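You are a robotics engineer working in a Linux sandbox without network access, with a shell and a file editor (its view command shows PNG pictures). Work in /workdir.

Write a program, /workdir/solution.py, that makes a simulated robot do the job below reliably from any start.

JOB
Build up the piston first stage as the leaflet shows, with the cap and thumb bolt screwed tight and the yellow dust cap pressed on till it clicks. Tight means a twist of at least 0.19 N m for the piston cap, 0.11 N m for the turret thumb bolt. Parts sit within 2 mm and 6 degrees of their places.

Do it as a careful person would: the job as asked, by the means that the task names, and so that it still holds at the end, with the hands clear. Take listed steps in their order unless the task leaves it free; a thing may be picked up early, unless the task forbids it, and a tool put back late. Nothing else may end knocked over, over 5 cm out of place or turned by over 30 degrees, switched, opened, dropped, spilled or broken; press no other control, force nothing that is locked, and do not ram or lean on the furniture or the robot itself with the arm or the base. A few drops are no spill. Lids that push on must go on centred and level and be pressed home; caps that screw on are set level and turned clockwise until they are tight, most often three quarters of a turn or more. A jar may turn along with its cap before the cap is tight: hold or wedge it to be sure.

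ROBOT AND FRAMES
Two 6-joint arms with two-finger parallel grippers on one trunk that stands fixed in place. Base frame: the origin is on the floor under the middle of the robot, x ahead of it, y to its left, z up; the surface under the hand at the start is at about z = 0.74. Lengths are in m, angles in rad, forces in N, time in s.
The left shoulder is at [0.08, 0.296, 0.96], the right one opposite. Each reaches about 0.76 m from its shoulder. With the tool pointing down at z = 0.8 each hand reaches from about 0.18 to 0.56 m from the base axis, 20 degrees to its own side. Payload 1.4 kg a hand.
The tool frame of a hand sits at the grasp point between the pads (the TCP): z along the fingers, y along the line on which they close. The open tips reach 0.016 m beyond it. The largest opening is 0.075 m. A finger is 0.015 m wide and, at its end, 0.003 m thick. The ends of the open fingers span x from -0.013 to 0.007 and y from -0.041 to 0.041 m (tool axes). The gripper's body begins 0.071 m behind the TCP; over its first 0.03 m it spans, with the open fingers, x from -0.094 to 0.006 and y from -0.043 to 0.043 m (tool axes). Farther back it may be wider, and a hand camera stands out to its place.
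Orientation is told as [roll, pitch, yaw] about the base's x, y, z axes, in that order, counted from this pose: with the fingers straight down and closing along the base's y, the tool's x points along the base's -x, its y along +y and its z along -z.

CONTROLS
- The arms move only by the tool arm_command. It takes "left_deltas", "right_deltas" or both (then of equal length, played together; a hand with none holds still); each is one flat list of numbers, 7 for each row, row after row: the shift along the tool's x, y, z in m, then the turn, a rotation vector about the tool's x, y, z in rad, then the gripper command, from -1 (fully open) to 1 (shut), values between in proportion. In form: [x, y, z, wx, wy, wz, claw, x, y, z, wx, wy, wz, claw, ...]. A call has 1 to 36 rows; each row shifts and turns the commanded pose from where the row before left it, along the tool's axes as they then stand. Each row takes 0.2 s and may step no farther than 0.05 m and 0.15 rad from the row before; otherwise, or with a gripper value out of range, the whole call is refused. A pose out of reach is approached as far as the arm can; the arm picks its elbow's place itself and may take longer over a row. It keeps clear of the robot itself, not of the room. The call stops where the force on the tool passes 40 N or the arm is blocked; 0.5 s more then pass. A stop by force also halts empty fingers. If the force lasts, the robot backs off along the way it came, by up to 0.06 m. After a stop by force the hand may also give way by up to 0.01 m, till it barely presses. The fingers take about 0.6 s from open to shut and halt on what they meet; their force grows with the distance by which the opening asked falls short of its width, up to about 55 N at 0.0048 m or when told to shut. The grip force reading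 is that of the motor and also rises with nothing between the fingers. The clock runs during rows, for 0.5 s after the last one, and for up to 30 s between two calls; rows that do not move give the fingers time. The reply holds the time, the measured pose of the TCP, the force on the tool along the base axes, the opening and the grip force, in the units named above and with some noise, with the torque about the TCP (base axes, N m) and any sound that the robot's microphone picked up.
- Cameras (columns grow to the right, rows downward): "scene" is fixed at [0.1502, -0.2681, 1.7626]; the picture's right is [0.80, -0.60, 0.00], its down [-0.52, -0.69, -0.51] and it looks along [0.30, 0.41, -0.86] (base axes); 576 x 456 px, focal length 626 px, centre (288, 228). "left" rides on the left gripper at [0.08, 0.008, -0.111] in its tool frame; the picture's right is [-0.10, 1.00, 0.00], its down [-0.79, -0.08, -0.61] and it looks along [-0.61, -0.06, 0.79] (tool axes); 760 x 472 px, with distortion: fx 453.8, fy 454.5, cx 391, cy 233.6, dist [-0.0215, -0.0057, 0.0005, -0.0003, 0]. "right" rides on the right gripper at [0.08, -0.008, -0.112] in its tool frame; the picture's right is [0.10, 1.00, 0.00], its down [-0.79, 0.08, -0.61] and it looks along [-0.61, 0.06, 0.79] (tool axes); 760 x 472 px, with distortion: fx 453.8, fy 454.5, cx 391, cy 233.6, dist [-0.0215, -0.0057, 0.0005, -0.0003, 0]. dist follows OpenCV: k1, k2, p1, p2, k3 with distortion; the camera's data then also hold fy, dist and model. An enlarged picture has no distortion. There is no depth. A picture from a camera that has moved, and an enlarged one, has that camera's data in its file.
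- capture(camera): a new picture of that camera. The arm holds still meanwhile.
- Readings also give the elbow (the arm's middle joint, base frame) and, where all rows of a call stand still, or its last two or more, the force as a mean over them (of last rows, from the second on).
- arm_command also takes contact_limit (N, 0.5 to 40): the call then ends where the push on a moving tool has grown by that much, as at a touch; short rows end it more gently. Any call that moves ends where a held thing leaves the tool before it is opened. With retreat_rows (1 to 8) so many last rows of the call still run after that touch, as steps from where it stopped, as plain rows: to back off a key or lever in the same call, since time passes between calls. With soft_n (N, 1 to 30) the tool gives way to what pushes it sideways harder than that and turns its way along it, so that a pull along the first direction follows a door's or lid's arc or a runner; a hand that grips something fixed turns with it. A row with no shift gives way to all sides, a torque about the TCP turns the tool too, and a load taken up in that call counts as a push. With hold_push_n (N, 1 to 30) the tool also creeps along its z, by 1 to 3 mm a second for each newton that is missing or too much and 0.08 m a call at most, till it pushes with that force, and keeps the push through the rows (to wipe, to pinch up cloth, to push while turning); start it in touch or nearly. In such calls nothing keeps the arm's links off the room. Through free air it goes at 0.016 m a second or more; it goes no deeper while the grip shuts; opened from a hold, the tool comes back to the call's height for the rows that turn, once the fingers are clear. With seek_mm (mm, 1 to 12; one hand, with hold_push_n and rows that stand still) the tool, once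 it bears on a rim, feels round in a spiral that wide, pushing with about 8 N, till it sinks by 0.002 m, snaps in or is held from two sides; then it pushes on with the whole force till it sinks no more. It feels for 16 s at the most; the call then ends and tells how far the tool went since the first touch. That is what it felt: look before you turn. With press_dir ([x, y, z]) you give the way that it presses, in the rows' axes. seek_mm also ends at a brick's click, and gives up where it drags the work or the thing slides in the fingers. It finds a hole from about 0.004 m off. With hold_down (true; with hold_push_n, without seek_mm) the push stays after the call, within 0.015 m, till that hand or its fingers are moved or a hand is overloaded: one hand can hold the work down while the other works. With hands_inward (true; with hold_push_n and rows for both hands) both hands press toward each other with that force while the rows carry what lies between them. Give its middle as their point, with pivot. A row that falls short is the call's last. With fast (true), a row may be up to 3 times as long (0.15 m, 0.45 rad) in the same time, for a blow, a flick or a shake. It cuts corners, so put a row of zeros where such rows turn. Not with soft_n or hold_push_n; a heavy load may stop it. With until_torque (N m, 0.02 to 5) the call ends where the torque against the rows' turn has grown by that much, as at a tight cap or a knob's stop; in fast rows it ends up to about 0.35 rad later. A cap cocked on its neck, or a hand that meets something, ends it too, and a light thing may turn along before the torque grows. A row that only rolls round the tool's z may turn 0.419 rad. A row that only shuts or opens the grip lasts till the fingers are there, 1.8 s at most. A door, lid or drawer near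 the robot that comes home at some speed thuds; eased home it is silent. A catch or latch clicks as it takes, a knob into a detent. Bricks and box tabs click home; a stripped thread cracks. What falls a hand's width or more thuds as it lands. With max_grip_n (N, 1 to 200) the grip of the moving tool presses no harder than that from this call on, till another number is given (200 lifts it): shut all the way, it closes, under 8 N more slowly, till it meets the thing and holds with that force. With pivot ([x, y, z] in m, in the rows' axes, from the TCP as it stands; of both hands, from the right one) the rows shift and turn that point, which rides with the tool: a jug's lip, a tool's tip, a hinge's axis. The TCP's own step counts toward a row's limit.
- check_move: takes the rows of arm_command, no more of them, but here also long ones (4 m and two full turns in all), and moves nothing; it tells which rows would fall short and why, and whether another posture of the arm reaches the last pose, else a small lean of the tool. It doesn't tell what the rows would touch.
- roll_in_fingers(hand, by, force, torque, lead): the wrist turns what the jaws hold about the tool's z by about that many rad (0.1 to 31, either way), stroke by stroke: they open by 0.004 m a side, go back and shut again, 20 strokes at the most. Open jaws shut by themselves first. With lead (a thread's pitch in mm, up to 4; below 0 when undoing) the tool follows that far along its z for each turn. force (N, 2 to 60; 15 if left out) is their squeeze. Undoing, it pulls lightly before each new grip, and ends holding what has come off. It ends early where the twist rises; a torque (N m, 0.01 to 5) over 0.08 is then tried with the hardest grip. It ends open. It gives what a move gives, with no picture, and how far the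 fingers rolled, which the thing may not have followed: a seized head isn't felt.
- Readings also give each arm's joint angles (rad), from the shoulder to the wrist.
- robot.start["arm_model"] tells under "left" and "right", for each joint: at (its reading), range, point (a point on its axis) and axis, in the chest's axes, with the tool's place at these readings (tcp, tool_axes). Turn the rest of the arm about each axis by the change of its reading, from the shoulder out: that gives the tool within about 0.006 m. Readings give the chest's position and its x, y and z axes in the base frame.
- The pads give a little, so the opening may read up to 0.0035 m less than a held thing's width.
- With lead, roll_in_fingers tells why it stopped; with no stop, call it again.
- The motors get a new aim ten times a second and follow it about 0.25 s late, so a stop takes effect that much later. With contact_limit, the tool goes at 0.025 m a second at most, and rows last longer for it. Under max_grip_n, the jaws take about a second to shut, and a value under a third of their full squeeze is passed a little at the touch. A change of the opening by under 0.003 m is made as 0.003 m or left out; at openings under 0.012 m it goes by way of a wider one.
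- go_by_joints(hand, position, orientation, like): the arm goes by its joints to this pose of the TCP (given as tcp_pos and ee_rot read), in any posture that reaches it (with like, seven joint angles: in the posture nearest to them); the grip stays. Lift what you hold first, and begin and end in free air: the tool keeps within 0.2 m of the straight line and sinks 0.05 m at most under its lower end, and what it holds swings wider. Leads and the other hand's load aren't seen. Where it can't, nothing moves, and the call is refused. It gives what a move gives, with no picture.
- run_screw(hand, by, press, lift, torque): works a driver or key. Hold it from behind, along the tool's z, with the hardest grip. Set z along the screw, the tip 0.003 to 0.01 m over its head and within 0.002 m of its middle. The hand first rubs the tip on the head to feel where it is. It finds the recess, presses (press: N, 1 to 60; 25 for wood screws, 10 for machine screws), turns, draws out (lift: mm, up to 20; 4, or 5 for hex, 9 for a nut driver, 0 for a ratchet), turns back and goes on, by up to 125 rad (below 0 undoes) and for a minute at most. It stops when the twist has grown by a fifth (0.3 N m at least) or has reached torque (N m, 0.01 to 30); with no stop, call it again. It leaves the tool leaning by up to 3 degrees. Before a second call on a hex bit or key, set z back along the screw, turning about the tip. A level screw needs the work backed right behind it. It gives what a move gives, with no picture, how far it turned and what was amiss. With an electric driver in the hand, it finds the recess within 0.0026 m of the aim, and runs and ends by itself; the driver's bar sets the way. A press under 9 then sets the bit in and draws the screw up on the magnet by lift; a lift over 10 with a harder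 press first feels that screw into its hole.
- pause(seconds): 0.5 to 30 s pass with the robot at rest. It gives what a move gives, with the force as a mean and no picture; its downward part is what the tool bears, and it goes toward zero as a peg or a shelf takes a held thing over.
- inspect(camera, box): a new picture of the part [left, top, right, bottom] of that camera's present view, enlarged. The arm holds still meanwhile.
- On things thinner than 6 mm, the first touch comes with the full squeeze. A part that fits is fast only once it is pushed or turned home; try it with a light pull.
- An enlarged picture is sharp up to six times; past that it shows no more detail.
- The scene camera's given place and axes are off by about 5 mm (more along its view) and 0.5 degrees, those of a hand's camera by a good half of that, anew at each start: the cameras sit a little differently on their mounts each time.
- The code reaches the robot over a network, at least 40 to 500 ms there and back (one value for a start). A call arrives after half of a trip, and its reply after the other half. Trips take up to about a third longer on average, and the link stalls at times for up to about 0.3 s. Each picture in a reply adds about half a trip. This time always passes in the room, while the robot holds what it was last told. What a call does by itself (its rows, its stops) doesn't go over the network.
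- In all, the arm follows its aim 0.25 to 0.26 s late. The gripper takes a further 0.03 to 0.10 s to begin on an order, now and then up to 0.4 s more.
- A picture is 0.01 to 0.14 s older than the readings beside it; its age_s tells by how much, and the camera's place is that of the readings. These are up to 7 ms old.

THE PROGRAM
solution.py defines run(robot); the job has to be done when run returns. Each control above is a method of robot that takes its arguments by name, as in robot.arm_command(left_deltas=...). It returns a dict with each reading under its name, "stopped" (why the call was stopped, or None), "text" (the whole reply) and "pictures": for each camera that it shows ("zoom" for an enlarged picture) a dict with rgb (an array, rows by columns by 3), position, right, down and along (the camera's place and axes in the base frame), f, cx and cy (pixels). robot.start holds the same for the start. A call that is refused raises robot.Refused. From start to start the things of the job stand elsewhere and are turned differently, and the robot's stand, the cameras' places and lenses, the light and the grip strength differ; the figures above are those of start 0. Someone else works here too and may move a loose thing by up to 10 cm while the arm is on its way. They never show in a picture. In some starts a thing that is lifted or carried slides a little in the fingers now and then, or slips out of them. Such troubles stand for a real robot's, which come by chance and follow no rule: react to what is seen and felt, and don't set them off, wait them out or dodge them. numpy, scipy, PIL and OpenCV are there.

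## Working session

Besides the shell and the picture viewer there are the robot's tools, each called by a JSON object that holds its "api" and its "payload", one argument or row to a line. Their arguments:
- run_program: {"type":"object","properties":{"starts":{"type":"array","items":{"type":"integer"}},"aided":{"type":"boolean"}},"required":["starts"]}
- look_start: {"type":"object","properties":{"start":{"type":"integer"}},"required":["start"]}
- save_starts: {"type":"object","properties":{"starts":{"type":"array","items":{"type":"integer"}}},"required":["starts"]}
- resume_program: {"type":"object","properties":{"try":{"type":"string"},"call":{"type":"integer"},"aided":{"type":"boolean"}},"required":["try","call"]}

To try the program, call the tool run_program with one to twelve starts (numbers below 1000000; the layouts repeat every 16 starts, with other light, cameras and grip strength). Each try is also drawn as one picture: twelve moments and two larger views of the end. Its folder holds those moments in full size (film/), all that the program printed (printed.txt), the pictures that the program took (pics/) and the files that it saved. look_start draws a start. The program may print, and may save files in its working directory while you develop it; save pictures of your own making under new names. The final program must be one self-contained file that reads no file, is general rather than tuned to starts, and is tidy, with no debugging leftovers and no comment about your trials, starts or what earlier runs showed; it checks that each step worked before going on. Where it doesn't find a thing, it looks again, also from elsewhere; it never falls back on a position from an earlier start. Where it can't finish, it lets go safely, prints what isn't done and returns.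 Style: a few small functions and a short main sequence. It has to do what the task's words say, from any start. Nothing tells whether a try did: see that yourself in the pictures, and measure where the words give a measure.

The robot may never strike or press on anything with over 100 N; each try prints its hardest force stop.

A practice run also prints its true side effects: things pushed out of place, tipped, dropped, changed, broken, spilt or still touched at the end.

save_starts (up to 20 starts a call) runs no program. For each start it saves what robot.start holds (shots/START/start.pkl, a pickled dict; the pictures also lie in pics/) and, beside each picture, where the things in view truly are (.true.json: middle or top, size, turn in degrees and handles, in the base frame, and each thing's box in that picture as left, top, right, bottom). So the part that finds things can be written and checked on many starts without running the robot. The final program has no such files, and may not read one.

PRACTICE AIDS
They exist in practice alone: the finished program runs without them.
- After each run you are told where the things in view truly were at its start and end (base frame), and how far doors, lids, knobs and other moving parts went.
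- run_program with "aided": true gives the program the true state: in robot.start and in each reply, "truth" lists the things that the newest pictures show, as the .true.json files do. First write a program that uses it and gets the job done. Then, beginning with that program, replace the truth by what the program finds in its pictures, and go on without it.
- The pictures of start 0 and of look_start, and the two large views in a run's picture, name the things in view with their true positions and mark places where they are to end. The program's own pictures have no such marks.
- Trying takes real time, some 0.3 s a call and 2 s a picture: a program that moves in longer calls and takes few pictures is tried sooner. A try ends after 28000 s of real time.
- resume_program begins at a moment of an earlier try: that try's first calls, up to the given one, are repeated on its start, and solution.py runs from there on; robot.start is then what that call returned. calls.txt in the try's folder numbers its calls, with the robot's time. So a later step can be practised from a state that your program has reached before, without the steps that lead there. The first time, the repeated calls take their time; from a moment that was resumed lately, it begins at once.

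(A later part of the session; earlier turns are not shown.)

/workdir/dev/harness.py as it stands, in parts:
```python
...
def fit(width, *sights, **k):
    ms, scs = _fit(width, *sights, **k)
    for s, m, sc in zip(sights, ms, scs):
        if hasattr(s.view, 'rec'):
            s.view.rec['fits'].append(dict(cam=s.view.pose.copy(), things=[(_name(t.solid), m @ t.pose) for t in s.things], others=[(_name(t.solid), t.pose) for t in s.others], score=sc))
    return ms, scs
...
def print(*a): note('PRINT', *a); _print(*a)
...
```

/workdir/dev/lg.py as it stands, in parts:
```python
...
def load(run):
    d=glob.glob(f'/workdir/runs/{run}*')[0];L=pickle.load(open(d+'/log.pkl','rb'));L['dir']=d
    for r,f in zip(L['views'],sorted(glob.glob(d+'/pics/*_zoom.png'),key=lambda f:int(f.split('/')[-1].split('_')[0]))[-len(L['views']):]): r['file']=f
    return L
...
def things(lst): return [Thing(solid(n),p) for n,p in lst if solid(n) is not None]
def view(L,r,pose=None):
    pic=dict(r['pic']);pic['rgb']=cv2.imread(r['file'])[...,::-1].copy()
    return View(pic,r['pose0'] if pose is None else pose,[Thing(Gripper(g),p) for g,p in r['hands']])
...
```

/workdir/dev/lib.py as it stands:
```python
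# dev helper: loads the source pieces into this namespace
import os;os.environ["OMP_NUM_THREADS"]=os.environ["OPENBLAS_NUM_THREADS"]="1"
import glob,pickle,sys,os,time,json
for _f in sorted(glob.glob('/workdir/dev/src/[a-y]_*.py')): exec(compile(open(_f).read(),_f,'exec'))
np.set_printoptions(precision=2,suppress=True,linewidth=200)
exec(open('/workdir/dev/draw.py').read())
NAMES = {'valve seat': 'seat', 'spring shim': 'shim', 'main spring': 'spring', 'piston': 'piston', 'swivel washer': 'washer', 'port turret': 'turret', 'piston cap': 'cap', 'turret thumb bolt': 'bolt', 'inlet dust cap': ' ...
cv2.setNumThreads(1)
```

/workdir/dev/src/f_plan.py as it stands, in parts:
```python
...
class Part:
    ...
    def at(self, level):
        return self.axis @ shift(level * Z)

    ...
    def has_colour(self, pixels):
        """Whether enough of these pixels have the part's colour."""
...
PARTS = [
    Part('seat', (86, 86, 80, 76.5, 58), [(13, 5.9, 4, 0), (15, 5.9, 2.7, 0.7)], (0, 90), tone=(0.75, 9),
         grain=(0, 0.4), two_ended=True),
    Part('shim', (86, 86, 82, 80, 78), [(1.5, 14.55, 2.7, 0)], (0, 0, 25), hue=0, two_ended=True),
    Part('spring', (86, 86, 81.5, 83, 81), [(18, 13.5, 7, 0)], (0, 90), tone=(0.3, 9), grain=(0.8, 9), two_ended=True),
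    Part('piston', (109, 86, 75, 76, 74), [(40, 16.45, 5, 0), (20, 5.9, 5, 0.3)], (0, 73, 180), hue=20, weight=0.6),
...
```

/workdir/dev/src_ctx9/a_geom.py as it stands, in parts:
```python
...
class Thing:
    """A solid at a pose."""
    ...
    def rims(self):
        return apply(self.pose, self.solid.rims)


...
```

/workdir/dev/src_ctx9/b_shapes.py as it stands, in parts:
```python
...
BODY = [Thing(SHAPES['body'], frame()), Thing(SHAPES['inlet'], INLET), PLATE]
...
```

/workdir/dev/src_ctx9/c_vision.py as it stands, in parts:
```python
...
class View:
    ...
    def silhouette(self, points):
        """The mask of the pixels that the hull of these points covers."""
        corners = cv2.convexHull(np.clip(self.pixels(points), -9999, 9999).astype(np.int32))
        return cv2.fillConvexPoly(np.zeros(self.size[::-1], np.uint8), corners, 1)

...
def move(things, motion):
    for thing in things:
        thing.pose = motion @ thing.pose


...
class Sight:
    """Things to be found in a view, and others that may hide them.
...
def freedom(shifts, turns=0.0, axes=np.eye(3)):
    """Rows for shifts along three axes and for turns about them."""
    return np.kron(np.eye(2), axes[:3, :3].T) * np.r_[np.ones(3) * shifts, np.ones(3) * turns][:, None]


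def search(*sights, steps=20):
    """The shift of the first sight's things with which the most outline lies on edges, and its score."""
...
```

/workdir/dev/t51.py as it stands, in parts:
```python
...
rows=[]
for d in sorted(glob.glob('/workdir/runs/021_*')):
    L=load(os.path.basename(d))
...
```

```bash
cd /workdir; cat dev/src/i_fasten.py dev/src/j_main.py; cat dev/harness.py dev/e9.py
```

```text
# ---------------------------------------------------------------- screwing and pressing

def sight(cell, arm, point):
    """Corrects an arm's errors by its own view of the stack."""
    view = cell.look(arm, point, 0.15)
    if register(view, cell.stack, [], 0.008, 0.015) > 0.3:
        arm.learn(view.pose, point)


def stands_proud(cell, arm, part):
    """Looks anew at the last part of the stack. Gives how far it stands above its home."""
    look_from(cell, arm, part.at(part.free)[:3, 3], 0.28, 0, 0.45)
    cell.stack.pop()
    check_place(cell, arm, part)
    return part.level(cell.stack[-1].pose) - part.home if cell.is_placed(part) else np.inf


def best_stroke(cell, arm, part):
    """The cost, the hand's first pose and the angle of the best clockwise stroke on the part at its place."""
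    grasps = np.array([shift(0.005 * grasp[:3, 2] * [1, 1, 0]) @ grasp for grasp in part.grasps])
    poses, costs = holds(cell, arm, part, grasps, part.at(part.home + 0.001), 0.05 * Z)
    options = []
    for count in range(3, 13):
        total = costs[(np.arange(24)[:, None] - np.arange(count)) % 24].max(1) + 6 / count + 1 + grasps[:, 2, 2]
        options.append((total.min(), poses[np.unravel_index(total.argmin(), total.shape)], (count - 1) * 15 * DEG))
    return min(options, key=lambda option: option[0])


def arc(arm, start, angles):
    """The joint angles that turn a hand clockwise about the body's axis, bearing down a little."""
    return arm.joints(np.array([shift(-min(angle / 0.3, 1) * MM * Z) @ turn(-angle * Z) @ start for angle in angles]))


def take_hold(arm, part, start, squeeze):
    """Opens the fingers, turns the hand back to where its strokes start and shuts them on the part."""
    arm.grip(part.gap - 0.005)
    turned = -rotvec(arm.pose() @ inv(start))[2]
    arm.follow(arc(arm, start, [*np.linspace(turned, 0, 2 + int(abs(turned) / 0.135))[1:], 0]))
    arm.grip(0, squeeze)
    if arm.gap < 2 * part.solid.radius - 0.0045:
        raise Trouble(f'the fingers missed the {part.name}')


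def turn_home(arm, part, start, stroke, level):
    """Runs the part down in light strokes, then turns on bit by bit. Gives whether it got well beyond tight."""
    turns, tight = part.thread
    left = 2 * np.pi * min(turns, (level - part.home) / MM) - 1.2
    while left > -7.5:
        running = left > 0.15 and arm.twist < 0.16
        angle = min(left, stroke) if running else stroke
        take_hold(arm, part, start, 22 if running else 200)
        if running:
            arm.follow(arc(arm, start, np.linspace(0, angle, 2 + int(angle / 0.135))[1:]))
        else:
            for step in np.arange(0.07, angle, 0.07):
                arm.follow(arc(arm, start, [step]))
                if arm.twist > tight + 0.14:
                    return True
        left -= angle
    return False


def screw(cell, part):
    """Screws the part down. Gives whether it then is tight and is seen to be home."""
    _, start, stroke, arm = min(((*best_stroke(cell, arm, part), arm) for arm in cell.arms), key=lambda way: way[0])
    pose, tight = cell.stack[-1].pose, False
    park(cell, cell.other(arm))
    arm.grip(part.gap)
    travel(cell, arm, shift(0.05 * Z) @ start)
    sight(cell, arm, pose[:3, 3])
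    with suppress(Trouble):
        arm.settle(shift(0.04 * Z) @ start, -Z, 0.003)
        arm.slide(start)
        sight(cell, arm, pose[:3, 3])
        arm.settle(start, -Z, 0.0015)
        tight = turn_home(arm, part, start, stroke, part.level(pose))
    let_go(arm, part, Z)
    if stands_proud(cell, arm, part) > 0.0012 or not tight:
        return False
    cell.stack[-1].pose = part.at(part.home)
    return True


def pinch_pose(cell, gap):
    """The arm and the pose in which its fingers span the dust cap's end and the back of the inlet's wheel."""
    grasps = [frame(np.c_[-side * Y, side * Z, -X], (0.025, side * 0.0015, 0.023 + gap / 2)) for side in (1, -1)]
    poses = np.array([INLET @ turn(angle * DEG * Z) @ grasp for angle in range(-90, 91, 5) for grasp in grasps])
    crowding = np.exp(-cell.room(poses, Gripper(gap).probes()).min(0) / 0.001)
    costs = np.array([strain(arm, poses) + strain(arm, poses @ shift(-0.04 * Z)) + crowding for arm in cell.arms])
    arm, best = np.unravel_index(costs.argmin(), costs.shape)
    return cell.arms[arm], poses[best]


def press(cell, part):
    """Squeezes the dust cap onto the inlet with one hand. Gives whether it has clicked home."""
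    gap, point = 0.045, part.at(0.02)[:3, 3]
    arm, goal = pinch_pose(cell, gap)
    way = goal[:3, 2]
    park(cell, cell.other(arm))
    arm.grip(gap)
    travel(cell, arm, shift(-0.04 * way) @ goal)
    sight(cell, arm, point)
    for _ in range(4):
        arm.settle(shift(-0.011 * way) @ goal, way, 0.0006)
        sight(cell, arm, point)
        if abs((goal - arm.pose())[:3, 3] @ part.out) < 0.0007:
            break
    arm.creep((goal - arm.pose())[:3, 3] @ way * way, 0.002)
    clicked = 'snap' in arm.grip(0, 200)['text'] or 0.03 < arm.gap < 0.0337
    arm.grip(gap)
    arm.slide(shift(-0.04 * way) @ arm.pose())
    return stands_proud(cell, arm, part) < 0.002 and clicked


# ---------------------------------------------------------------- the job

def find(cell, part):
    """Looks for a part on the board, then in its place, then among the things that were taken for other parts."""
    survey(cell, [part])
    if not cell.knows(part):
        check_place(cell, cell.arms[0], part)
    if not cell.knows(part):
        cell.loose.clear()
        survey(cell, [other for other in PARTS if not cell.is_placed(other)])
    if not cell.knows(part):
        raise Lost(f'the {part.name} is nowhere to be seen')


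def carry(cell, part, shunned, direct):
    """Takes a loose part to its place, or to a rest on the way there."""
    transfer = plan(cell, part, shunned, direct)
    alike = part.grasps[:, :3, 2] @ part.grasps[transfer.grasp, :3, 2] > 0.93
    shunned[cell.arms.index(transfer.arm), alike] += 0.2
    pick(cell, part, transfer)
    if transfer.target is None:
        insert(cell, transfer.arm, part)
        check_place(cell, cell.other(transfer.arm), part)
    else:
        set_down(cell, transfer.arm, part, transfer.target)


def advance(cell, part, shunned, direct=True):
    """Takes the next step with a part. Gives whether it is then in its place and made fast."""
    for arm in cell.arms:
        if arm.part:
            put_away(cell, arm)
    if not cell.knows(part):
        find(cell, part)
    if part in cell.loose:
        carry(cell, part, shunned, direct)
    if not cell.is_placed(part):
        return False
    return screw(cell, part) if part.thread else part is not DUST or press(cell, part)


def secure(cell, part, shunned):
    """Takes a step to get a lying part away from the board's edge. Gives whether it can no longer roll off."""
    thing = cell.loose.get(part)
    if thing and (abs(thing.pose[2, 2]) > 0.9 or inland(apply(thing.pose, part.middle)) > 0.033):
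        return True
    return advance(cell, part, shunned, direct=False)


def withdraw(cell, arm):
    """Puts down what a hand may still hold and takes it out of the way."""
    if arm.part:
        put_away(cell, arm)
    park(cell, arm)
    return True


def persist(tries, step, *arguments):
    """Repeats a step till it gives True. Gives whether it did."""
    for _ in range(tries):
        try:
            if step(*arguments):
                return True
        except Trouble as trouble:
            print(f'trying again: {trouble}')
    return False


def run(robot):
    cell, left = Cell(robot), list(PARTS)
    shunned = {part: np.zeros((2, len(part.grasps))) for part in PARTS}
    try:
        set_up(cell)
        survey(cell, PARTS)
        with suppress(Lost):
            persist(6, secure, cell, CAP, shunned[CAP].copy())
        while left and persist(14, advance, cell, left[0], shunned[left[0]]):
            left.pop(0)
    except (Trouble, Lost) as trouble:
        print(trouble)
    for arm in cell.arms:
        persist(3, withdraw, cell, arm)
    print(f'not done: {", ".join(part.name for part in left)}' if left else 'all parts are mounted')


# ================================================================ dev harness
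import pickle, time, traceback, os
cv2.setNumThreads(1)
np.set_printoptions(precision=2, suppress=True, linewidth=200)
LOG = dict(calls=[], views=[], notes=[])
class Spy:
    def __init__(self, robot):
        self.robot, self.start, self.Refused, self.n, self.last = robot, robot.start, robot.Refused, 0, robot.start
        self.t = 0; self.truth = {t['name']: t for t in robot.start.get('truth', [])}
        LOG['truth0'] = dict(self.truth); LOG['lens'] = {k: {a: b for a, b in p.items() if a != 'rgb'} for k, p in robot.start['pictures'].items()}
    def __getattr__(self, name):
        def call(**kw):
            t = time.time(); r = getattr(self.robot, name)(**kw); self.n += 1; self.last = r; self.t = r.get('time_s', self.t)
            for x in r.get('truth', []) or []: self.truth[x['name']] = x
            LOG['calls'].append(dict(n=self.n, name=name, kw=kw, real=time.time() - t, reply={k: v for k, v in r.items() if k != 'pictures'}))
            return r
        return call
SPY = None
def note(*a):
    s = '[%d %.0fs] ' % (SPY.n, SPY.t) + ' '.join(('%.2f' % x if isinstance(x, float) else str(x)) for x in a)
    LOG['notes'].append(s); open('log.txt', 'a').write(s + '\n')
_look = Cell.look
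def _spy_look(self, eye, point, span):
    v = _look(self, eye, point, span)
    v.rec = dict(n=SPY.n, eye=eye.name, pose0=v.pose.copy(), hands=[(h.solid.gap, h.pose) for h in v.hands], q=getattr(eye, 'q', None), aim=getattr(eye, 'aim', None),
                 point=np.array(point), span=span, pic={k: x for k, x in SPY.last['pictures']['zoom'].items() if k != 'rgb'}, fits=[], mount=eye.mount, base=self.arms[0].base)
    LOG['views'].append(v.rec); return v
Cell.look = _spy_look
def _name(solid):
    for k, s in SHAPES.items():
        if s is solid: return k
    if solid is PLATE.solid: return 'plate'
    return ('hand', solid.gap) if isinstance(solid, Gripper) else '?'
_fit = fit
def fit(width, *sights, **k):
    ms, scs = _fit(width, *sights, **k)
    for s, m, sc in zip(sights, ms, scs):
        if hasattr(s.view, 'rec'):
            s.view.rec['fits'].append(dict(cam=s.view.pose.copy(), things=[(_name(t.solid), m @ t.pose) for t in s.things], others=[(_name(t.solid), t.pose) for t in s.others], score=sc))
    return ms, scs
_real_run = globals().get('run')
def run(robot):
    global SPY
    SPY = Spy(robot); t = time.time()
    try:
        (globals().get('experiment') or _real_run)(SPY)
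    except Exception:
        note(traceback.format_exc()); print('EXC', traceback.format_exc()[-100:])
    finally:
        note('real', time.time() - t, 'cpu', time.process_time())
        pickle.dump(LOG, open('log.pkl', 'wb'))

NAMES = {'valve seat': 'seat', 'spring shim': 'shim', 'main spring': 'spring', 'piston': 'piston', 'swivel washer': 'washer', 'port turret': 'turret', 'piston cap': 'cap', 'turret thumb bolt': 'bolt', 'inlet dust cap': 'dust', 'first stage body': 'body'}
PART = {p.name: p for p in PARTS}
def true_B():
    B = np.array(SPY.truth['first stage job board']['centre']) + [.025, 0, 0]; B[2] = .751; return B
def true_pose(name):
    t = [v for k, v in SPY.truth.items() if NAMES.get(k) == name][0]
    return frame(rot(t['yaw'] * DEG * Z) @ rot(t.get('tilt', 0) * DEG * Y), np.array(t['centre']) - true_B()) @ shift(-PART[name].middle)
def tell(name):
    for k, t in SPY.truth.items():
        if NAMES.get(k) == name: note('TRUE', name, (np.array(t['centre']) - true_B()) * 1000, 'tilt', t.get('tilt'), 'yaw', t['yaw'], 'z', np.array(t.get('foot_top_z', 0)) * 1000 - 751)
def checkpoint(cell, tag):
    st = dict(n=SPY.n, truth=SPY.truth, trunk=[t.pose for t in cell.trunk], stack=[(_name(t.solid), t.pose) for t in cell.stack], loose={p.name: t.pose for p, t in cell.loose.items()},
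              lens={e.name: e.lens for e in (cell.scene, *cell.arms)}, scene=cell.scene.mount,
              arms=[{k: (v if k != 'load' or v is None else (_name(v.solid), v.pose)) for k, v in a.__dict__.items() if k not in ('robot', 'lens', 'part')} for a in cell.arms])
    pickle.dump(st, open(f'ck_{tag}.pkl', 'wb')); note('CHECKPOINT', tag)
def restore(robot, path):
    st = pickle.load(open(path, 'rb')); robot.truth.update(st['truth']); robot.n = st['n']
    robot.start = dict(robot.start); robot.start['pictures'] = st['lens']
    rd = Arm.read; Arm.read = lambda s, r: setattr(s, 'q', MIDDLE); cell = Cell(robot); Arm.read = rd
    for t, p in zip(cell.trunk, st['trunk']): t.pose = p
    cell.stack = list(BODY) + [Thing(SHAPES[n], p) for n, p in st['stack'][3:]]; cell.loose = {PART[n]: Thing(SHAPES[n], p) for n, p in st['loose'].items()}
    cell.scene.mount = st['scene']
    for a, d in zip(cell.arms, st['arms']):
        a.__dict__.update(d)
        if a.load: a.part = PART[a.load[0]]; a.load = Thing(SHAPES[a.load[0]], a.load[1])
    return cell
def traced(name, fmt):
    f = globals()[name]
    def g(*a, **k):
        r = f(*a, **k); note(name, *fmt(r, *a)); return r
    globals()[name] = g
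def _off(part, pose):
    o = inv(part.axis) @ pose; return 'xyz', o[:3, 3] * 1000, 'tilt', o[:2, 2] / DEG
def _lean(g): return np.arctan2(-g[0, 2], -g[2, 2]) / DEG
def _true(part):
    try: p = true_pose(part.name); return apply(p, part.middle) * 1000
    except Exception: return np.zeros(3)
_fit_held = fit_held; HELD = []
def fit_held(*a):
    r = _fit_held(*a); HELD.append(r[0]); return r
def _w(r, cell, arm, part, *a):
    sc = np.array(HELD); HELD.clear()
    return (*_off(part, r), 'load', arm.load.pose[:3, 3] * 1000, '%.0f' % _lean(inv(arm.load.pose)), 'sc', sc, 'err', np.round(apply(r, part.middle) * 1000 - _true(part), 1) if SPY.truth else '')
traced('watch', _w)
_recognise = recognise
def recognise(view, part, poses, others, *more):
    r = _recognise(view, part, poses, others, *more)
    if hasattr(view, 'rec'): view.rec['fits'] = [f for f in view.rec['fits'] if f.get('final') or f['things'][0][0] not in PART] + [dict(cam=view.pose.copy(), things=[(part.name, r[1])], others=[(_name(t.solid), t.pose) for t in others], score=r[0], final=True)]
    view.rec['loose'] = [(_name(t.solid), t.pose) for t in others]
    m = apply(r[1], part.middle) * 1000
    note('  recognise', part.name, r[0], np.round(m), r[1][:3, 2], 'err', np.round(m - _true(part), 1) if SPY.truth else '')
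    return r
traced('plan', lambda r, cell, part, *a: (part.name, r.arm.name, 'lean %.0f' % _lean(part.grasps[r.grasp]), 'w %.0f' % (1000 * part.widths[r.grasp]), 'cost', r.cost, None if r.target is None else (r.target[:3, 3] * 1000, r.target[:3, 2])))
traced('pick', lambda r, cell, part, tr: ('gap', tr.arm.gap * 1000, 'of', part.widths[tr.grasp] * 1000))
traced('seen_at_place', lambda r, cell, arm, part: (part.name, arm.name, r * 1000, 'sc', LOG['views'][-1]['fits'][-1]['score'], 'true', _true(part) - 1000 * part.solid.height / 2 * part.out))
_surface = View.surface
def _sf(self, *a):
    self.last_surface = r = _surface(self, *a); LOG['surface'] = r; return r
View.surface = _sf
traced('bore_is_filled', lambda r, *a: (r, LOG['surface']))
traced('stands_proud', lambda r, cell, arm, part: (part.name, r * 1000, 'yaws', _yaw('body')))
traced('screw', lambda r, cell, part: (part.name, r))
def _yaw(name):
    return [t.get('yaw') for n, t in SPY.truth.items() if NAMES.get(n) == name]
_take_hold = take_hold; TW = []
def take_hold(arm, part, start, squeeze):
    _flush(arm)
    try: _take_hold(arm, part, start, squeeze)
    finally: TW.extend([SPY.n, 'hold %d gap %.1f off %s' % (squeeze, arm.gap * 1000, np.round((arm.pose() - start)[:3, 3] * 1000, 1))])
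def _flush(arm):
    if TW:
        note('  ' + TW[1], 'twists', [c['reply'][arm.name + '_wrist_torque'][2] for c in LOG['calls'] if c['n'] >= TW[0] and 'left_tcp_pos' in c['reply']], 'F', SPY.last.get(arm.name + '_wrist_force')); TW.clear()
_turn_home = turn_home
def turn_home(arm, part, start, stroke, level):
    note('turn_home', part.name, arm.name, 'lean %.0f stroke %.0f level %.1f' % (np.arccos(-start[2, 2]) / DEG, stroke / DEG, level * 1000))
    try: return _turn_home(arm, part, start, stroke, level)
    except Trouble as e: note('TROUBLE', e); raise
    finally: _flush(arm)
traced('sight', lambda r, cell, arm, p: (LOG['views'][-1]['fits'][-1]['score'], (LOG['views'][-1]['fits'][-1]['cam'] - LOG['views'][-1]['pose0'])[:3, 3] * 1000, 'yaws', _yaw('body'), _yaw('cap'), _yaw('bolt')))
traced('survey', lambda r, cell, parts: ('missing', [p.name for p in parts if p not in cell.loose]))
traced('set_down', lambda r, cell, arm, part, t: (part.name,))
traced('put_away', lambda r, cell, arm: (arm.name,))
traced('press', lambda r, cell, part: (r, [(c['reply'].get('left_grip_width'), c['reply'].get('right_grip_width'), 'snap' in c['reply']['text']) for c in LOG['calls'] if c['kw'].get('max_grip_n') == 200][-1:]))
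_look_over = look_over
def look_over(cell, arm, middle, hunches):
    note('station', arm.name, middle, [p.name for p in hunches]); n = len(LOG['views']); known = [(_name(t.solid), t.pose) for t in cell.loose.values()]
    _look_over(cell, arm, middle, hunches); LOG['views'][n].update(station=True, known=known, stack=[(_name(t.solid), t.pose) for t in cell.stack])
_print = print
def print(*a): note('PRINT', *a); _print(*a)
_settle, _creep, _order = Arm.settle, Arm.creep, Arm.order
def _s(self, goal, way, within):
    n = SPY.n
    try: _settle(self, goal, way, within)
    finally: note('  settle', SPY.n - n, (self.pose() - goal)[:3, 3] * 1000, 'sag', np.round(self.sag * 1000))
def _c(self, motion, *a):
    p = self.pose(); r = _creep(self, motion, *a); note('  creep', motion * 1000, 'went', (self.pose() - p)[:3, 3] * 1000); return r
def _o(self, control, **k):
    r = _order(self, control, **k); x = [l for l in r['text'].split('\n') if not l.startswith(('left', 'right', 'chest', 'time_s', 'truth', 'stops so'))]
    if x: note('  !', *x)
    return r
Arm.settle, Arm.creep, Arm.order = _s, _c, _o
_advance = advance
def advance(*a, **k):
    if SPY.t > 1650: raise Lost('harness time cap')
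    pickle.dump(LOG, open('log.pkl', 'wb'))
    r = _advance(*a, **k)
    if r: checkpoint(a[0], a[1].name)
    return r
_set_up = set_up
def set_up(cell):
    _set_up(cell)
    if SPY.truth: LOG['B'] = true_B(); note('origin err', (inv(cell.arms[0].base)[:3, 3] - true_B()) * 1000)
_survey = survey
def survey(cell, parts):
    _survey(cell, parts)
    if len(parts) == 9: LOG['survey_truth'] = dict(SPY.truth); checkpoint(cell, 'setup')
```

```bash
cd /workdir; ls runs | tail -14; awk '/CHECKPOINT spring/,/CHECKPOINT piston/' runs/021_start65/log.txt | cut -c1-190 | head -70
```

```text
020_start60
020_start62
021_start64
021_start65
021_start66
021_start67
021_start68
021_start69
021_start70
021_start72
021_start74
021_start76
021_start77
021_start78
[162 273s] CHECKPOINT spring
[162 273s] plan piston right lean 15 w 33 cost 0.14 None
[167 284s]   recognise piston -0.78 [-190. -130.    7.] [0.97 0.01 0.25] err [-67.2  72.7  -6.9]
[167 284s] PRINT trying again: the piston is not where it was
[168 290s] station left [0.   0.24 0.  ] ['piston']
[170 293s] station right [ 0.   -0.24  0.  ] ['piston']
[172 293s]   recognise piston 0.57 [-128. -208.   12.] [ 0.95 -0.03  0.3 ] err [-0.9 -4.8  0.1]
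[172 293s] survey missing []
[172 293s] plan piston right lean -52 w 33 cost 0.35 None
[177 304s]   recognise piston 0.59 [-129. -205.   11.] [ 0.96 -0.02  0.29] err [-2.3 -1.9 -1. ]
[178 307s]   settle 1 [-0.19  0.54  0.9 ]
[179 307s]   recognise piston 0.60 [-129. -206.   11.] [ 0.96 -0.03  0.29] err [-2.2 -2.8 -0.9]
[181 312s]   settle 2 [-0.37  0.83  0.12]
[182 314s]   creep [ -0.    -0.   -14.12] went [ -0.26  -0.54 -14.57]
[184 318s] pick gap 31.70 of 32.90
[188 328s] watch xyz [ -1.4   -6.12 121.47] tilt [1.03 1.15] load [34.76  0.3  32.19] -53 sc [0.4  0.65] err [ 0.   0.3 -0. ]
[194 341s]   settle 6 [-1.12 -0.28 -1.92]
[196 341s] watch xyz [-1.73  1.2  85.7 ] tilt [0.32 2.84] load [35.92  0.28 34.74] -55 sc [0.34 0.66] err [0.4 0.3 0.2]
[201 352s]   settle 5 [-0.08 -0.07  0.04]
[203 352s] watch xyz [-0.1  -1.4  88.72] tilt [0.2  0.79] load [36.35  0.23 34.35] -56 sc [0.65] err [-0.  -0.1  0.2]
[207 362s]   settle 4 [-0.06  0.14 -1.26]
[209 362s] watch xyz [ 0.22  0.15 88.  ] tilt [0.16 0.38] load [36.74  0.21 33.88] -56 sc [0.66] err [-0.7  0.3  0.5]
[212 366s]   creep [-0. -0. -8.] went [ 1.1   1.13 -3.39]
[214 366s] watch xyz [ 0.96  1.45 84.95] tilt [0.15 0.92] load [36.87  0.29 33.21] -58 sc [0.65] err [0.  0.8 0.4]
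[217 369s] watch xyz [ 4.03  0.34 95.73] tilt [-0.58  1.51] load [37.27  0.35 32.85] -59 sc [0.66] err [-0.2  0.9  0.2]
[223 383s]   settle 6 [-2.12 -2.44 -3.37]
[225 383s] watch xyz [-1.87 -2.88 86.23] tilt [0.71 0.9 ] load [37.03  0.32 32.72] -59 sc [0.66] err [0.4 0.5 0.7]
[231 396s]   settle 6 [-1.3  -1.14 -2.86]
[233 396s] watch xyz [-2.36 -1.4  86.25] tilt [0.42 0.68] load [36.86  0.32 32.56] -59 sc [0.67] err [-0.2 -0.1  0.7]
[238 408s]   settle 5 [-0.29 -0.06 -1.98]
[240 408s] watch xyz [-1.23  2.51 87.12] tilt [1.   2.69] load [35.11  1.33 34.88] -62 sc [0.37 0.6 ] err [-0.8  1.6  0.6]
[246 421s]   settle 6 [-0.24 -0.04 -2.39]
[248 421s] watch xyz [ 0.36 -0.72 86.58] tilt [0.05 0.41] load [35.6   1.32 34.31] -62 sc [0.58] err [-0.6  1.4  1.1]
[250 425s]   creep [-0.   -0.   -6.58] went [-0.34  1.39 -7.61]
[252 425s] watch xyz [-0.67  0.9  78.31] tilt [0.78 0.07] load [35.59  1.28 34.38] -62 sc [0.6] err [-0.4  0.9  0.8]
[253 428s]   creep [-0.   -0.   -4.31] went [ 0.17 -0.11 -3.98]
[255 428s] watch xyz [-0.48  1.22 74.76] tilt [ 0.81 -0.14] load [35.88  1.26 33.88] -62 sc [0.66] err [-1.2  1.2  0.3]
[258 432s] seen_at_place piston left 73.94 sc 0.71 true [ 0.   0.  73.5]
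[258 432s] CHECKPOINT piston
```

```bash
cd /workdir; cat dev/t55.py; cat dev/mock.py
```

```text
from lg import *
import re,collections
run=sys.argv[1]
W=collections.defaultdict(list);S=collections.defaultdict(list);N=collections.defaultdict(list);bore=[];reg=[];T=collections.defaultdict(list)
num=lambda s:[float(x) for x in re.findall(r'-?\d+\.?\d*|inf',s)]
for d in sorted(glob.glob(f'/workdir/runs/{run}_*')):
    part=None;cnt=collections.Counter();t0=0
    for l in open(d+'/log.txt'):
        b=l.split('] ',1)[-1].strip()
        if b.startswith('plan'): part=b.split()[1]
        if b.startswith('watch'):
            sc=num(b.split('sc')[1].split('err')[0]);e=num(b.split('err')[1]);W[part].append((max(sc),*(e or [0,0,0])));cnt[part]+=1
        if b.startswith('seen_at_place'):
            v=b.split();S[v[1]].append((float(v[3]),float(v[5])))
        if b.startswith('bore_is'): bore.append(num(b)[0])
        if b.startswith('sight'): reg.append(float(b.split()[1]))
        if b.startswith('CHECKPOINT'): t=num(l.split(']')[0])[1];T[b.split()[1]].append(t-t0);t0=t
    for p,c in cnt.items(): N[p].append(c)
for p,w in W.items():
    w=np.array(w);s=np.array(S[p]);ok=np.isfinite(s[:,0]) if len(s) else []
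    print('%-7s'%p,'watches',N[p],'sc',np.percentile(w[:,0],[0,10,50]),'|err|95',np.percentile(abs(w[:,1:]),95,axis=0),'t %.0f'%np.mean(T[p] or 0))
    if len(s): print('        seen',len(s),'inf',(~ok).sum(),'levels',np.percentile(s[ok,0],[0,50,100]) if ok.any() else '','sc',np.sort(s[ok,1])[:4],'missed sc',s[~ok,1][:8])
print('bore',bore);print('sight',np.sort(reg)[:8],'setup',T['setup'])
# kinematic mock: checks code paths and plans for all layouts, without pictures
import sys;sys.path.insert(0,'/workdir/dev')
from lib import *
import lib
exec(open('/workdir/dev/fake.py').read())
class Mock:
    class Refused(Exception): pass
    def __init__(s,cell): s.cell=cell;s.t=0;s.cmd={a.name:a.foot@forward(a.q) for a in cell.arms};s.gap={a.name:OPEN for a in cell.arms};s.width=0;s.turned=0;s.need=99
    def reply(s,stopped=None):
        r=dict(stopped=stopped,text='snap')
        for a in s.cell.arms:
            p=a.foot@forward(backward(inv(a.foot)@s.cmd[a.name]));r[a.name+'_tcp_pos']=p[:3,3];r[a.name+'_ee_rot']=Rotation.from_matrix(p[:3,:3]@DOWN).as_euler('xyz');r[a.name+'_grip_width']=s.gap[a.name];r[a.name+'_wrist_torque']=[0,0,.5*(s.turned>s.need and s.gap[a.name]==s.width)]
        return r
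    def arm_command(s,until_torque=None,max_grip_n=None,**k):
        (n,d),=k.items();n=n[:-7];d=np.reshape(d,(-1,7));s.t+=.2*len(d)+.8
        assert norm(d[:,:3],axis=1).max()<=.05 and norm(d[:,3:6],axis=1).max()<=.15
        for r in d: s.cmd[n]=s.cmd[n]@frame(rot(r[3:6]),r[:3])
        g=(1-d[-1,6])/2*OPEN;s.gap[n]=g if g>0 else s.width
        if g==0 and not any(a.load for a in s.cell.arms): s.turned+=norm(d[:,3:6],axis=1).sum()
        return s.reply()
    def go_by_joints(s,hand,position,orientation):
        s.cmd[hand]=frame(Rotation.from_euler('xyz',orientation).as_matrix()@DOWN,position);return s.reply()
lib.FRICTION*=0;lib.STIFFNESS=lib.STIFFNESS*1e6
lib.recheck=lambda *a:None;lib.sight=lambda *a:None
lib.watch=lambda cell,arm,part,first=False:arm.pose()@arm.load.pose
lib.seen_at_place=lambda cell,arm,part:part.home+(max(cell.arms[0].robot.need-cell.arms[0].robot.turned,0)/6283 if part.thread else 0)
lib.side_view=lambda *a:type('V',(),dict(regions=lambda s,t:(),surface=lambda s:[1]))()
_bs=lib.turn_home
def th(arm,part,start,stroke,level):
    arm.robot.width=2*part.solid.radius;OUT.append('[%s lean %.0f stroke %.0f]'%(arm.name[0],np.degrees(np.arccos(-start[2,2])),np.degrees(stroke)));return _bs(arm,part,start,stroke,level)
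lib.turn_home=th
def nosurvey(cell,parts): raise RuntimeError('survey '+parts[0].name)
lib.survey=nosurvey
_plan=lib.plan
def plan2(cell,part,*a):
    tr=_plan(cell,part,*a);R=cell.arms[0].robot;R.width=part.widths[tr.grasp];R.turned=0;R.need=part.thread[0]*6.283 if part.thread else 99;g=part.grasps[tr.grasp]
    OUT.append('%s:%s%.0f/%.1f%s'%(part.name[:3],tr.arm.name[0],np.arctan2(-g[0,2],-g[2,2])/DEG,tr.cost,'' if tr.target is None else '>'));return tr
lib.plan=plan2;lib.print=lambda *a:OUT.append(str(a)[16:46])
def go(s):
    global OUT;OUT=[];pass
    cell,B=fake_cell(s);R=Mock(cell)
    for a in cell.arms: a.robot=R
    try:
        sh=lambda p:np.zeros((2,len(p.grasps)))
        lib.persist(6,lib.secure,cell,CAP,sh(CAP))
        for p in PARTS:
            try:
                if not lib.persist(14,lib.advance,cell,p,sh(p)): OUT.append('FAILED');break
            except RuntimeError as e: OUT.append(str(e));cell.stack.append(Thing(p.solid,p.at(p.home)))
        for a in cell.arms: lib.persist(3,lib.withdraw,cell,a)
    except Exception as e:
        import traceback;OUT.append(traceback.format_exc()[-70:])
    return '%d %.0fs '%(s,R.t)+' '.join(OUT)
if __name__=='__main__':
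    from multiprocessing import Pool
    for l in Pool(2).imap(go,[int(a) for a in sys.argv[1:]] or range(16)): print(l)
```

```bash
cd /workdir; cat dev/lg.py dev/lib.py dev/ed.py; cat dev/v1.py; python3 dev/t55.py 021 | cut -c1-230
```

```text
import sys;sys.path.insert(0,'/workdir/dev')
from lib import *
def load(run):
    d=glob.glob(f'/workdir/runs/{run}*')[0];L=pickle.load(open(d+'/log.pkl','rb'));L['dir']=d
    for r,f in zip(L['views'],sorted(glob.glob(d+'/pics/*_zoom.png'),key=lambda f:int(f.split('/')[-1].split('_')[0]))[-len(L['views']):]): r['file']=f
    return L
def solid(n):
    if isinstance(n,tuple): return Gripper(n[1])
    return PLATE.solid if n=='plate' else SHAPES.get(n)
def things(lst): return [Thing(solid(n),p) for n,p in lst if solid(n) is not None]
def view(L,r,pose=None):
    pic=dict(r['pic']);pic['rgb']=cv2.imread(r['file'])[...,::-1].copy()
    return View(pic,r['pose0'] if pose is None else pose,[Thing(Gripper(g),p) for g,p in r['hands']])
def shown(L,r,scale=1):
    """picture with the last fit of each group drawn"""
    v=view(L,r);im=(255*(v.rgb/255.)**.75).astype(np.uint8);last={}
    for f in r['fits']: last[str(f['things'][0][0])]=f
    txt='%d %s'%(r['n'],r['eye'])
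    for k,f in last.items():
        v.pose=f['cam'];g=things(f['things']);hs=v.hands
        if 'hand' in k: v.hands=[]
        if not g: continue
        rows=v.outline(g,things(f['others']));v.hands=hs;txt+=' %s:%.2f'%(k[:7],f['score'])
        if len(rows)<2: continue
        uv,n=v.normals(rows[:,:3],rows[:,3:6]);_,ok=v.nearest_edges(uv,n,1.2)
        for (a,b),o in zip(uv,ok): cv2.circle(im,(int(a*16),int(b*16)),18,(0,255,0) if o>.25 else (255,0,255),-1,cv2.LINE_AA,4)
    return label(upright(v,im),txt)
def show(L,ns=None,cols=3,size=(608,378)):
    sheet([shown(L,r) for r in L['views'] if ns is None or r['n'] in ns],cols,size=size)
if __name__=='__main__':
    L=load(sys.argv[1]);a,b=int(sys.argv[2]),int(sys.argv[3]);cols=int(sys.argv[4]) if len(sys.argv)>4 else 3
    show(L,range(a,b+1),cols,(1824//cols,1134//cols))
# dev helper: loads the source pieces into this namespace
import os;os.environ["OMP_NUM_THREADS"]=os.environ["OPENBLAS_NUM_THREADS"]="1"
import glob,pickle,sys,os,time,json
for _f in sorted(glob.glob('/workdir/dev/src/[a-y]_*.py')): exec(compile(open(_f).read(),_f,'exec'))
np.set_printoptions(precision=2,suppress=True,linewidth=200)
exec(open('/workdir/dev/draw.py').read())
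NAMES = {'valve seat': 'seat', 'spring shim': 'shim', 'main spring': 'spring', 'piston': 'piston', 'swivel washer': 'washer', 'port turret': 'turret', 'piston cap': 'cap', 'turret thumb bolt': 'bolt', 'inlet dust cap': 'dust', 'first stage body': 'body'}
cv2.setNumThreads(1)
def sub(f,a,b):
    f=f if '/' in f else '/workdir/dev/src/'+f
    s=open(f).read();assert s.count(a)==1,(f,a,s.count(a));open(f,'w').write(s.replace(a,b))
def between(f,a,b,new):
    f=f if '/' in f else '/workdir/dev/src/'+f
    s=open(f).read();i=s.index(a);j=s.index(b,i) if b else len(s);open(f,'w').write(s[:i]+new+s[j:])
from lg import *
ims=[]
for a in sys.argv[2:]:
    run,ns=a.split(':');L=load(run)
    for n in ns.split(','):
        ims+=[shown(L,r) for r in L['views'] if r['n']==int(n)]
cols=int(sys.argv[1]);sheet(ims,cols,size=(1824//cols,1134//cols))
seat    watches [5, 4, 4, 5, 5, 5, 8, 4, 6, 5, 4] sc [0.28 0.33 0.52] |err|95 [2.01 1.43 2.4 ] t 112
        seen 18 inf 11 levels [69.32 69.81 72.12] sc [0.33 0.39 0.4  0.43] missed sc [0.   0.   0.   0.   0.   0.   0.29 0.16]
shim    watches [3, 4, 4, 6, 4, 5, 4, 3, 3, 5, 7] sc [0.43 0.47 0.51] |err|95 [0.5 0.6 0.5] t 48
        seen 11 inf 0 levels [76.88 77.55 78.05] sc [0.34 0.34 0.35 0.37] missed sc []
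spring  watches [3, 3, 4, 4, 5, 4, 4, 7, 6, 5, 4] sc [0.35 0.41 0.45] |err|95 [0.82 2.36 1.22] t 56
        seen 15 inf 4 levels [79.42 80.61 81.11] sc [0.32 0.33 0.37 0.44] missed sc [0.21 0.29 0.3  0.25]
piston  watches [5, 12, 11, 5, 5, 4, 4, 5, 6, 5, 5] sc [0.45 0.55 0.64] |err|95 [0.8  2.16 1.1 ] t 95
        seen 12 inf 1 levels [73.63 73.87 73.98] sc [0.59 0.63 0.64 0.64] missed sc [0.69]
cap     watches [7, 6, 6, 6, 7, 5, 5, 5, 6, 6, 10] sc [0.45 0.55 0.61] |err|95 [0.9  1.1  0.76] t 283
        seen 29 inf 2 levels [68.17 72.09 72.58] sc [0.51 0.52 0.53 0.55] missed sc [0.15 0.23]
washer  watches [17, 5, 6, 5, 6, 7, 5, 5, 5, 5, 6] sc [0.4  0.51 0.57] |err|95 [0.9 0.7 0.8] t 57
        seen 11 inf 0 levels [124.53 124.71 125.  ] sc [0.34 0.37 0.39 0.39] missed sc []
turret  watches [5, 5, 5, 4, 5, 5, 4, 5, 5, 5, 4] sc [0.47 0.54 0.57] |err|95 [1.24 0.6  0.8 ] t 62
        seen 11 inf 0 levels [127.86 128.21 128.32] sc [0.44 0.5  0.52 0.53] missed sc []
bolt    watches [4, 5, 6, 4, 5, 8, 6, 4, 5, 5, 4] sc [0.51 0.53 0.58] |err|95 [1.   0.53 0.5 ] t 306
        seen 22 inf 0 levels [137.97 141.31 144.46] sc [0.54 0.54 0.54 0.55] missed sc []
dust    watches [5, 5, 4, 5, 5, 4, 5, 4, 5, 5] sc [0.51 0.56 0.61] |err|95 [1.14 0.8  0.6 ] t 138
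        seen 20 inf 0 levels [38.98 39.52 42.17] sc [0.46 0.48 0.58 0.59] missed sc []
bore [0.81, 0.9, 0.84, 0.86, 0.83, 0.85, 0.87, 0.9, 0.88, 0.85, 0.9]
sight [0.29 0.47 0.47 0.48 0.48 0.48 0.49 0.49] setup [65.0, 79.0, 80.0, 122.0, 506.0, 92.0, 69.0, 136.0, 78.0, 103.0, 82.0, 102.0, 165.0]
```

```bash
cd /workdir; grep -h "seen_at_place piston" runs/021_start*/log.txt | grep inf; grep -l "seen_at_place piston [a-z]* inf" runs/021_start*/log.txt
cat > dev/t57.py <<'E'
# false positives of seen_at_place: the next part, on the views taken after the previous one was placed (and while hovering)
from lg import *
import re,collections,lib
PART={p.name:p for p in PARTS}
def seen(view,stack,part):
    thing, reach = Thing(part.solid, part.at((part.home + part.entry) / 2)), (part.entry - part.home) / 2 + 0.002
    move([thing], search(Sight(view, [thing], stack, freedom([0, 0, reach], 0, part.axis)))[0])
    (motion,), (score,) = fit(4, Sight(view, [thing], stack, freedom([0.0003, 0.0003, 0.002], 0.01, part.axis)))
    level = part.level(motion @ thing.pose)
    return score,level<part.rest,part.has_colour(view.rgb[view.silhouette(thing.rims()) > 0])
def go(d):
    L=load(d.split('/')[-1]);out=[]
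    for l in L['notes']:
        m=re.match(r'\[(\d+) \d+s\] seen_at_place (\w+) (\w+) (\S+)',l)
        if not m or (m[4]=='inf' and m[2]!='seat'): continue
        n,k=int(m[1]),[p.name for p in PARTS].index(m[2])
        if k==8: continue
        r=[r for r in L['views'] if r['n']==n]
        if not r: continue
        r=r[0];f=r['fits'][-1];v=view(L,r,f['cam'])
        stack=list(BODY)+[Thing(p.solid,p.at(p.home)) for p in PARTS[:k+1]]
        if PARTS[k].thread and float(m[4])>PARTS[k].home*1000+1.2: continue
        out.append((PARTS[k+1].name,d[-2:],n,*seen(v,stack,PARTS[k+1])))
    return out
if __name__=='__main__':
    from multiprocessing import Pool
    R=collections.defaultdict(list)
    for o in Pool(2).imap(go,sorted(glob.glob('/workdir/runs/021_*'))):
        for x in o: R[x[0]].append(x[1:])
    for k,v in R.items():
        print(k,len(v),[(a,n,round(s,2),int(lo),int(c)) for a,n,s,lo,c in sorted(v,key=lambda x:-x[2])[:5]],'colour ok',sum(x[4] for x in v))
E
python3 dev/t57.py 2>&1 | tail -12
```

```text
[195 304s] seen_at_place piston right inf sc 0.69 true [ 0.   0.  73.5]
runs/021_start64/log.txt
shim 18 [('78', 109, np.float64(0.37), 0, 1), ('76', 126, np.float64(0.36), 1, 0), ('65', 102, np.float64(0.35), 0, 0), ('72', 140, np.float64(0.29), 1, 0), ('72', 139, np.float64(0.27), 0, 0)] colour ok 1
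spring 11 [('76', 158, np.float64(0.27), 1, 0), ('74', 154, np.float64(0.27), 1, 0), ('72', 176, np.float64(0.19), 1, 1), ('78', 156, np.float64(0.19), 1, 0), ('68', 160, np.float64(0.15), 0, 1)] colour ok 8
piston 11 [('65', 162, np.float64(0.25), 1, 0), ('66', 151, np.float64(0.22), 1, 0), ('78', 185, np.float64(0.21), 1, 0), ('72', 209, np.float64(0.21), 1, 0), ('70', 207, np.float64(0.19), 1, 0)] colour ok 0
cap 11 [('66', 249, np.float64(0.28), 1, 1), ('70', 241, np.float64(0.25), 1, 1), ('78', 314, np.float64(0.22), 0, 1), ('69', 206, np.float64(0.19), 1, 1), ('72', 240, np.float64(0.18), 1, 1)] colour ok 11
washer 11 [('77', 394, np.float64(0.21), 1, 0), ('69', 359, np.float64(0.17), 1, 0), ('72', 360, np.float64(0.12), 1, 0), ('68', 401, np.float64(0.12), 1, 0), ('78', 455, np.float64(0.11), 1, 0)] colour ok 0
turret 11 [('65', 420, np.float64(0.24), 1, 0), ('68', 442, np.float64(0.23), 1, 1), ('72', 394, np.float64(0.21), 1, 1), ('70', 420, np.float64(0.2), 1, 0), ('64', 444, np.float64(0.2), 1, 1)] colour ok 7
bolt 11 [('66', 453, np.float64(0.23), 1, 0), ('78', 517, np.float64(0.19), 1, 1), ('68', 494, np.float64(0.18), 1, 1), ('77', 475, np.float64(0.18), 1, 1), ('72', 426, np.float64(0.18), 1, 1)] colour ok 10
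dust 11 [('64', 648, np.float64(0.0), 0, 0), ('65', 605, np.float64(0.0), 0, 0), ('66', 604, np.float64(0.0), 0, 0), ('68', 648, np.float64(0.0), 0, 0), ('69', 585, np.float64(0.0), 0, 0)] colour ok 0
```

```bash
cd /workdir; grep "seen_at_place piston" runs/021_start64/log.txt; cat > dev/t58.py <<'E'
from lg import *
import re
for d in sorted(glob.glob('/workdir/runs/021_*')):
    L=load(d.split('/')[-1]);s=d[-2:]
    for l in L['notes']:
        m=re.match(r'\[(\d+) \d+s\] seen_at_place (\w+) (\w+) (\S+)',l)
        if not m or m[2] not in ('piston','shim','washer','dust'): continue
        r=[r for r in L['views'] if r['n']==int(m[1])][0];f=r['fits'][-1];v=view(L,r,f['cam']);p=[p for p in PARTS if p.name==m[2]][0]
        px=v.rgb[v.silhouette(things(f['things'])[0].rims())>0];h,sa,_=cv2.cvtColor(px[None],cv2.COLOR_RGB2HSV)[0].T.astype(int)
        near=np.abs((h-p.hue+90)%180-90)<8
        s+=' %s %.2f/%.2f h%d'%(m[2][:2],(near&(sa>120)).mean(),(near&(sa>95)).mean(),np.median((h[sa>95]-p.hue+90)%180-90) if (sa>95).any() else 99)
    print(s)
E
python3 dev/t58.py; cd dev; python3 v1.py 2 021_start64:195,196
```

```text
[195 304s] seen_at_place piston right inf sc 0.69 true [ 0.   0.  73.5]
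[196 304s] seen_at_place piston left 73.63 sc 0.77 true [ 0.   0.  73.5]
64 sh 0.37/0.50 h-3 pi 0.09/0.13 h6 pi 0.49/0.52 h3 wa 0.83/0.88 h1 du 0.96/0.97 h0 du 0.98/0.99 h3
65 sh 0.55/0.66 h-1 pi 0.16/0.38 h2 wa 0.77/0.87 h1 du 0.88/0.92 h2 du 0.98/0.99 h1
66 sh 0.54/0.64 h-1 pi 0.19/0.24 h2 wa 0.75/0.85 h1 du 0.95/0.97 h0 du 0.98/0.99 h0
67
68 sh 0.53/0.62 h-2 pi 0.16/0.21 h1 wa 0.79/0.88 h2 du 0.90/0.94 h3 du 0.98/0.99 h1
69 sh 0.62/0.72 h0 pi 0.20/0.25 h0 wa 0.71/0.81 h1 du 0.89/0.92 h0 du 1.00/1.00 h0
70 sh 0.49/0.64 h0 pi 0.18/0.23 h3 wa 0.72/0.82 h1 du 0.89/0.90 h0 du 0.98/0.99 h0
72 sh 0.55/0.62 h1 pi 0.24/0.44 h0 wa 0.74/0.84 h1 du 0.94/0.95 h-1 du 0.98/0.99 h0
74 sh 0.66/0.74 h1 pi 0.22/0.27 h-1 wa 0.49/0.69 h1 du 0.68/0.70 h-1 du 0.99/1.00 h-1
76 sh 0.62/0.72 h0 pi 0.24/0.42 h1 wa 0.84/0.91 h1 du 0.98/0.99 h0 du 0.98/0.99 h0
77 sh 0.52/0.63 h-1 pi 0.18/0.29 h2 wa 0.78/0.85 h1 du 0.87/0.91 h2 du 0.99/1.00 h2
78 sh 0.60/0.69 h-1 pi 0.17/0.22 h1 wa 0.78/0.88 h1
```

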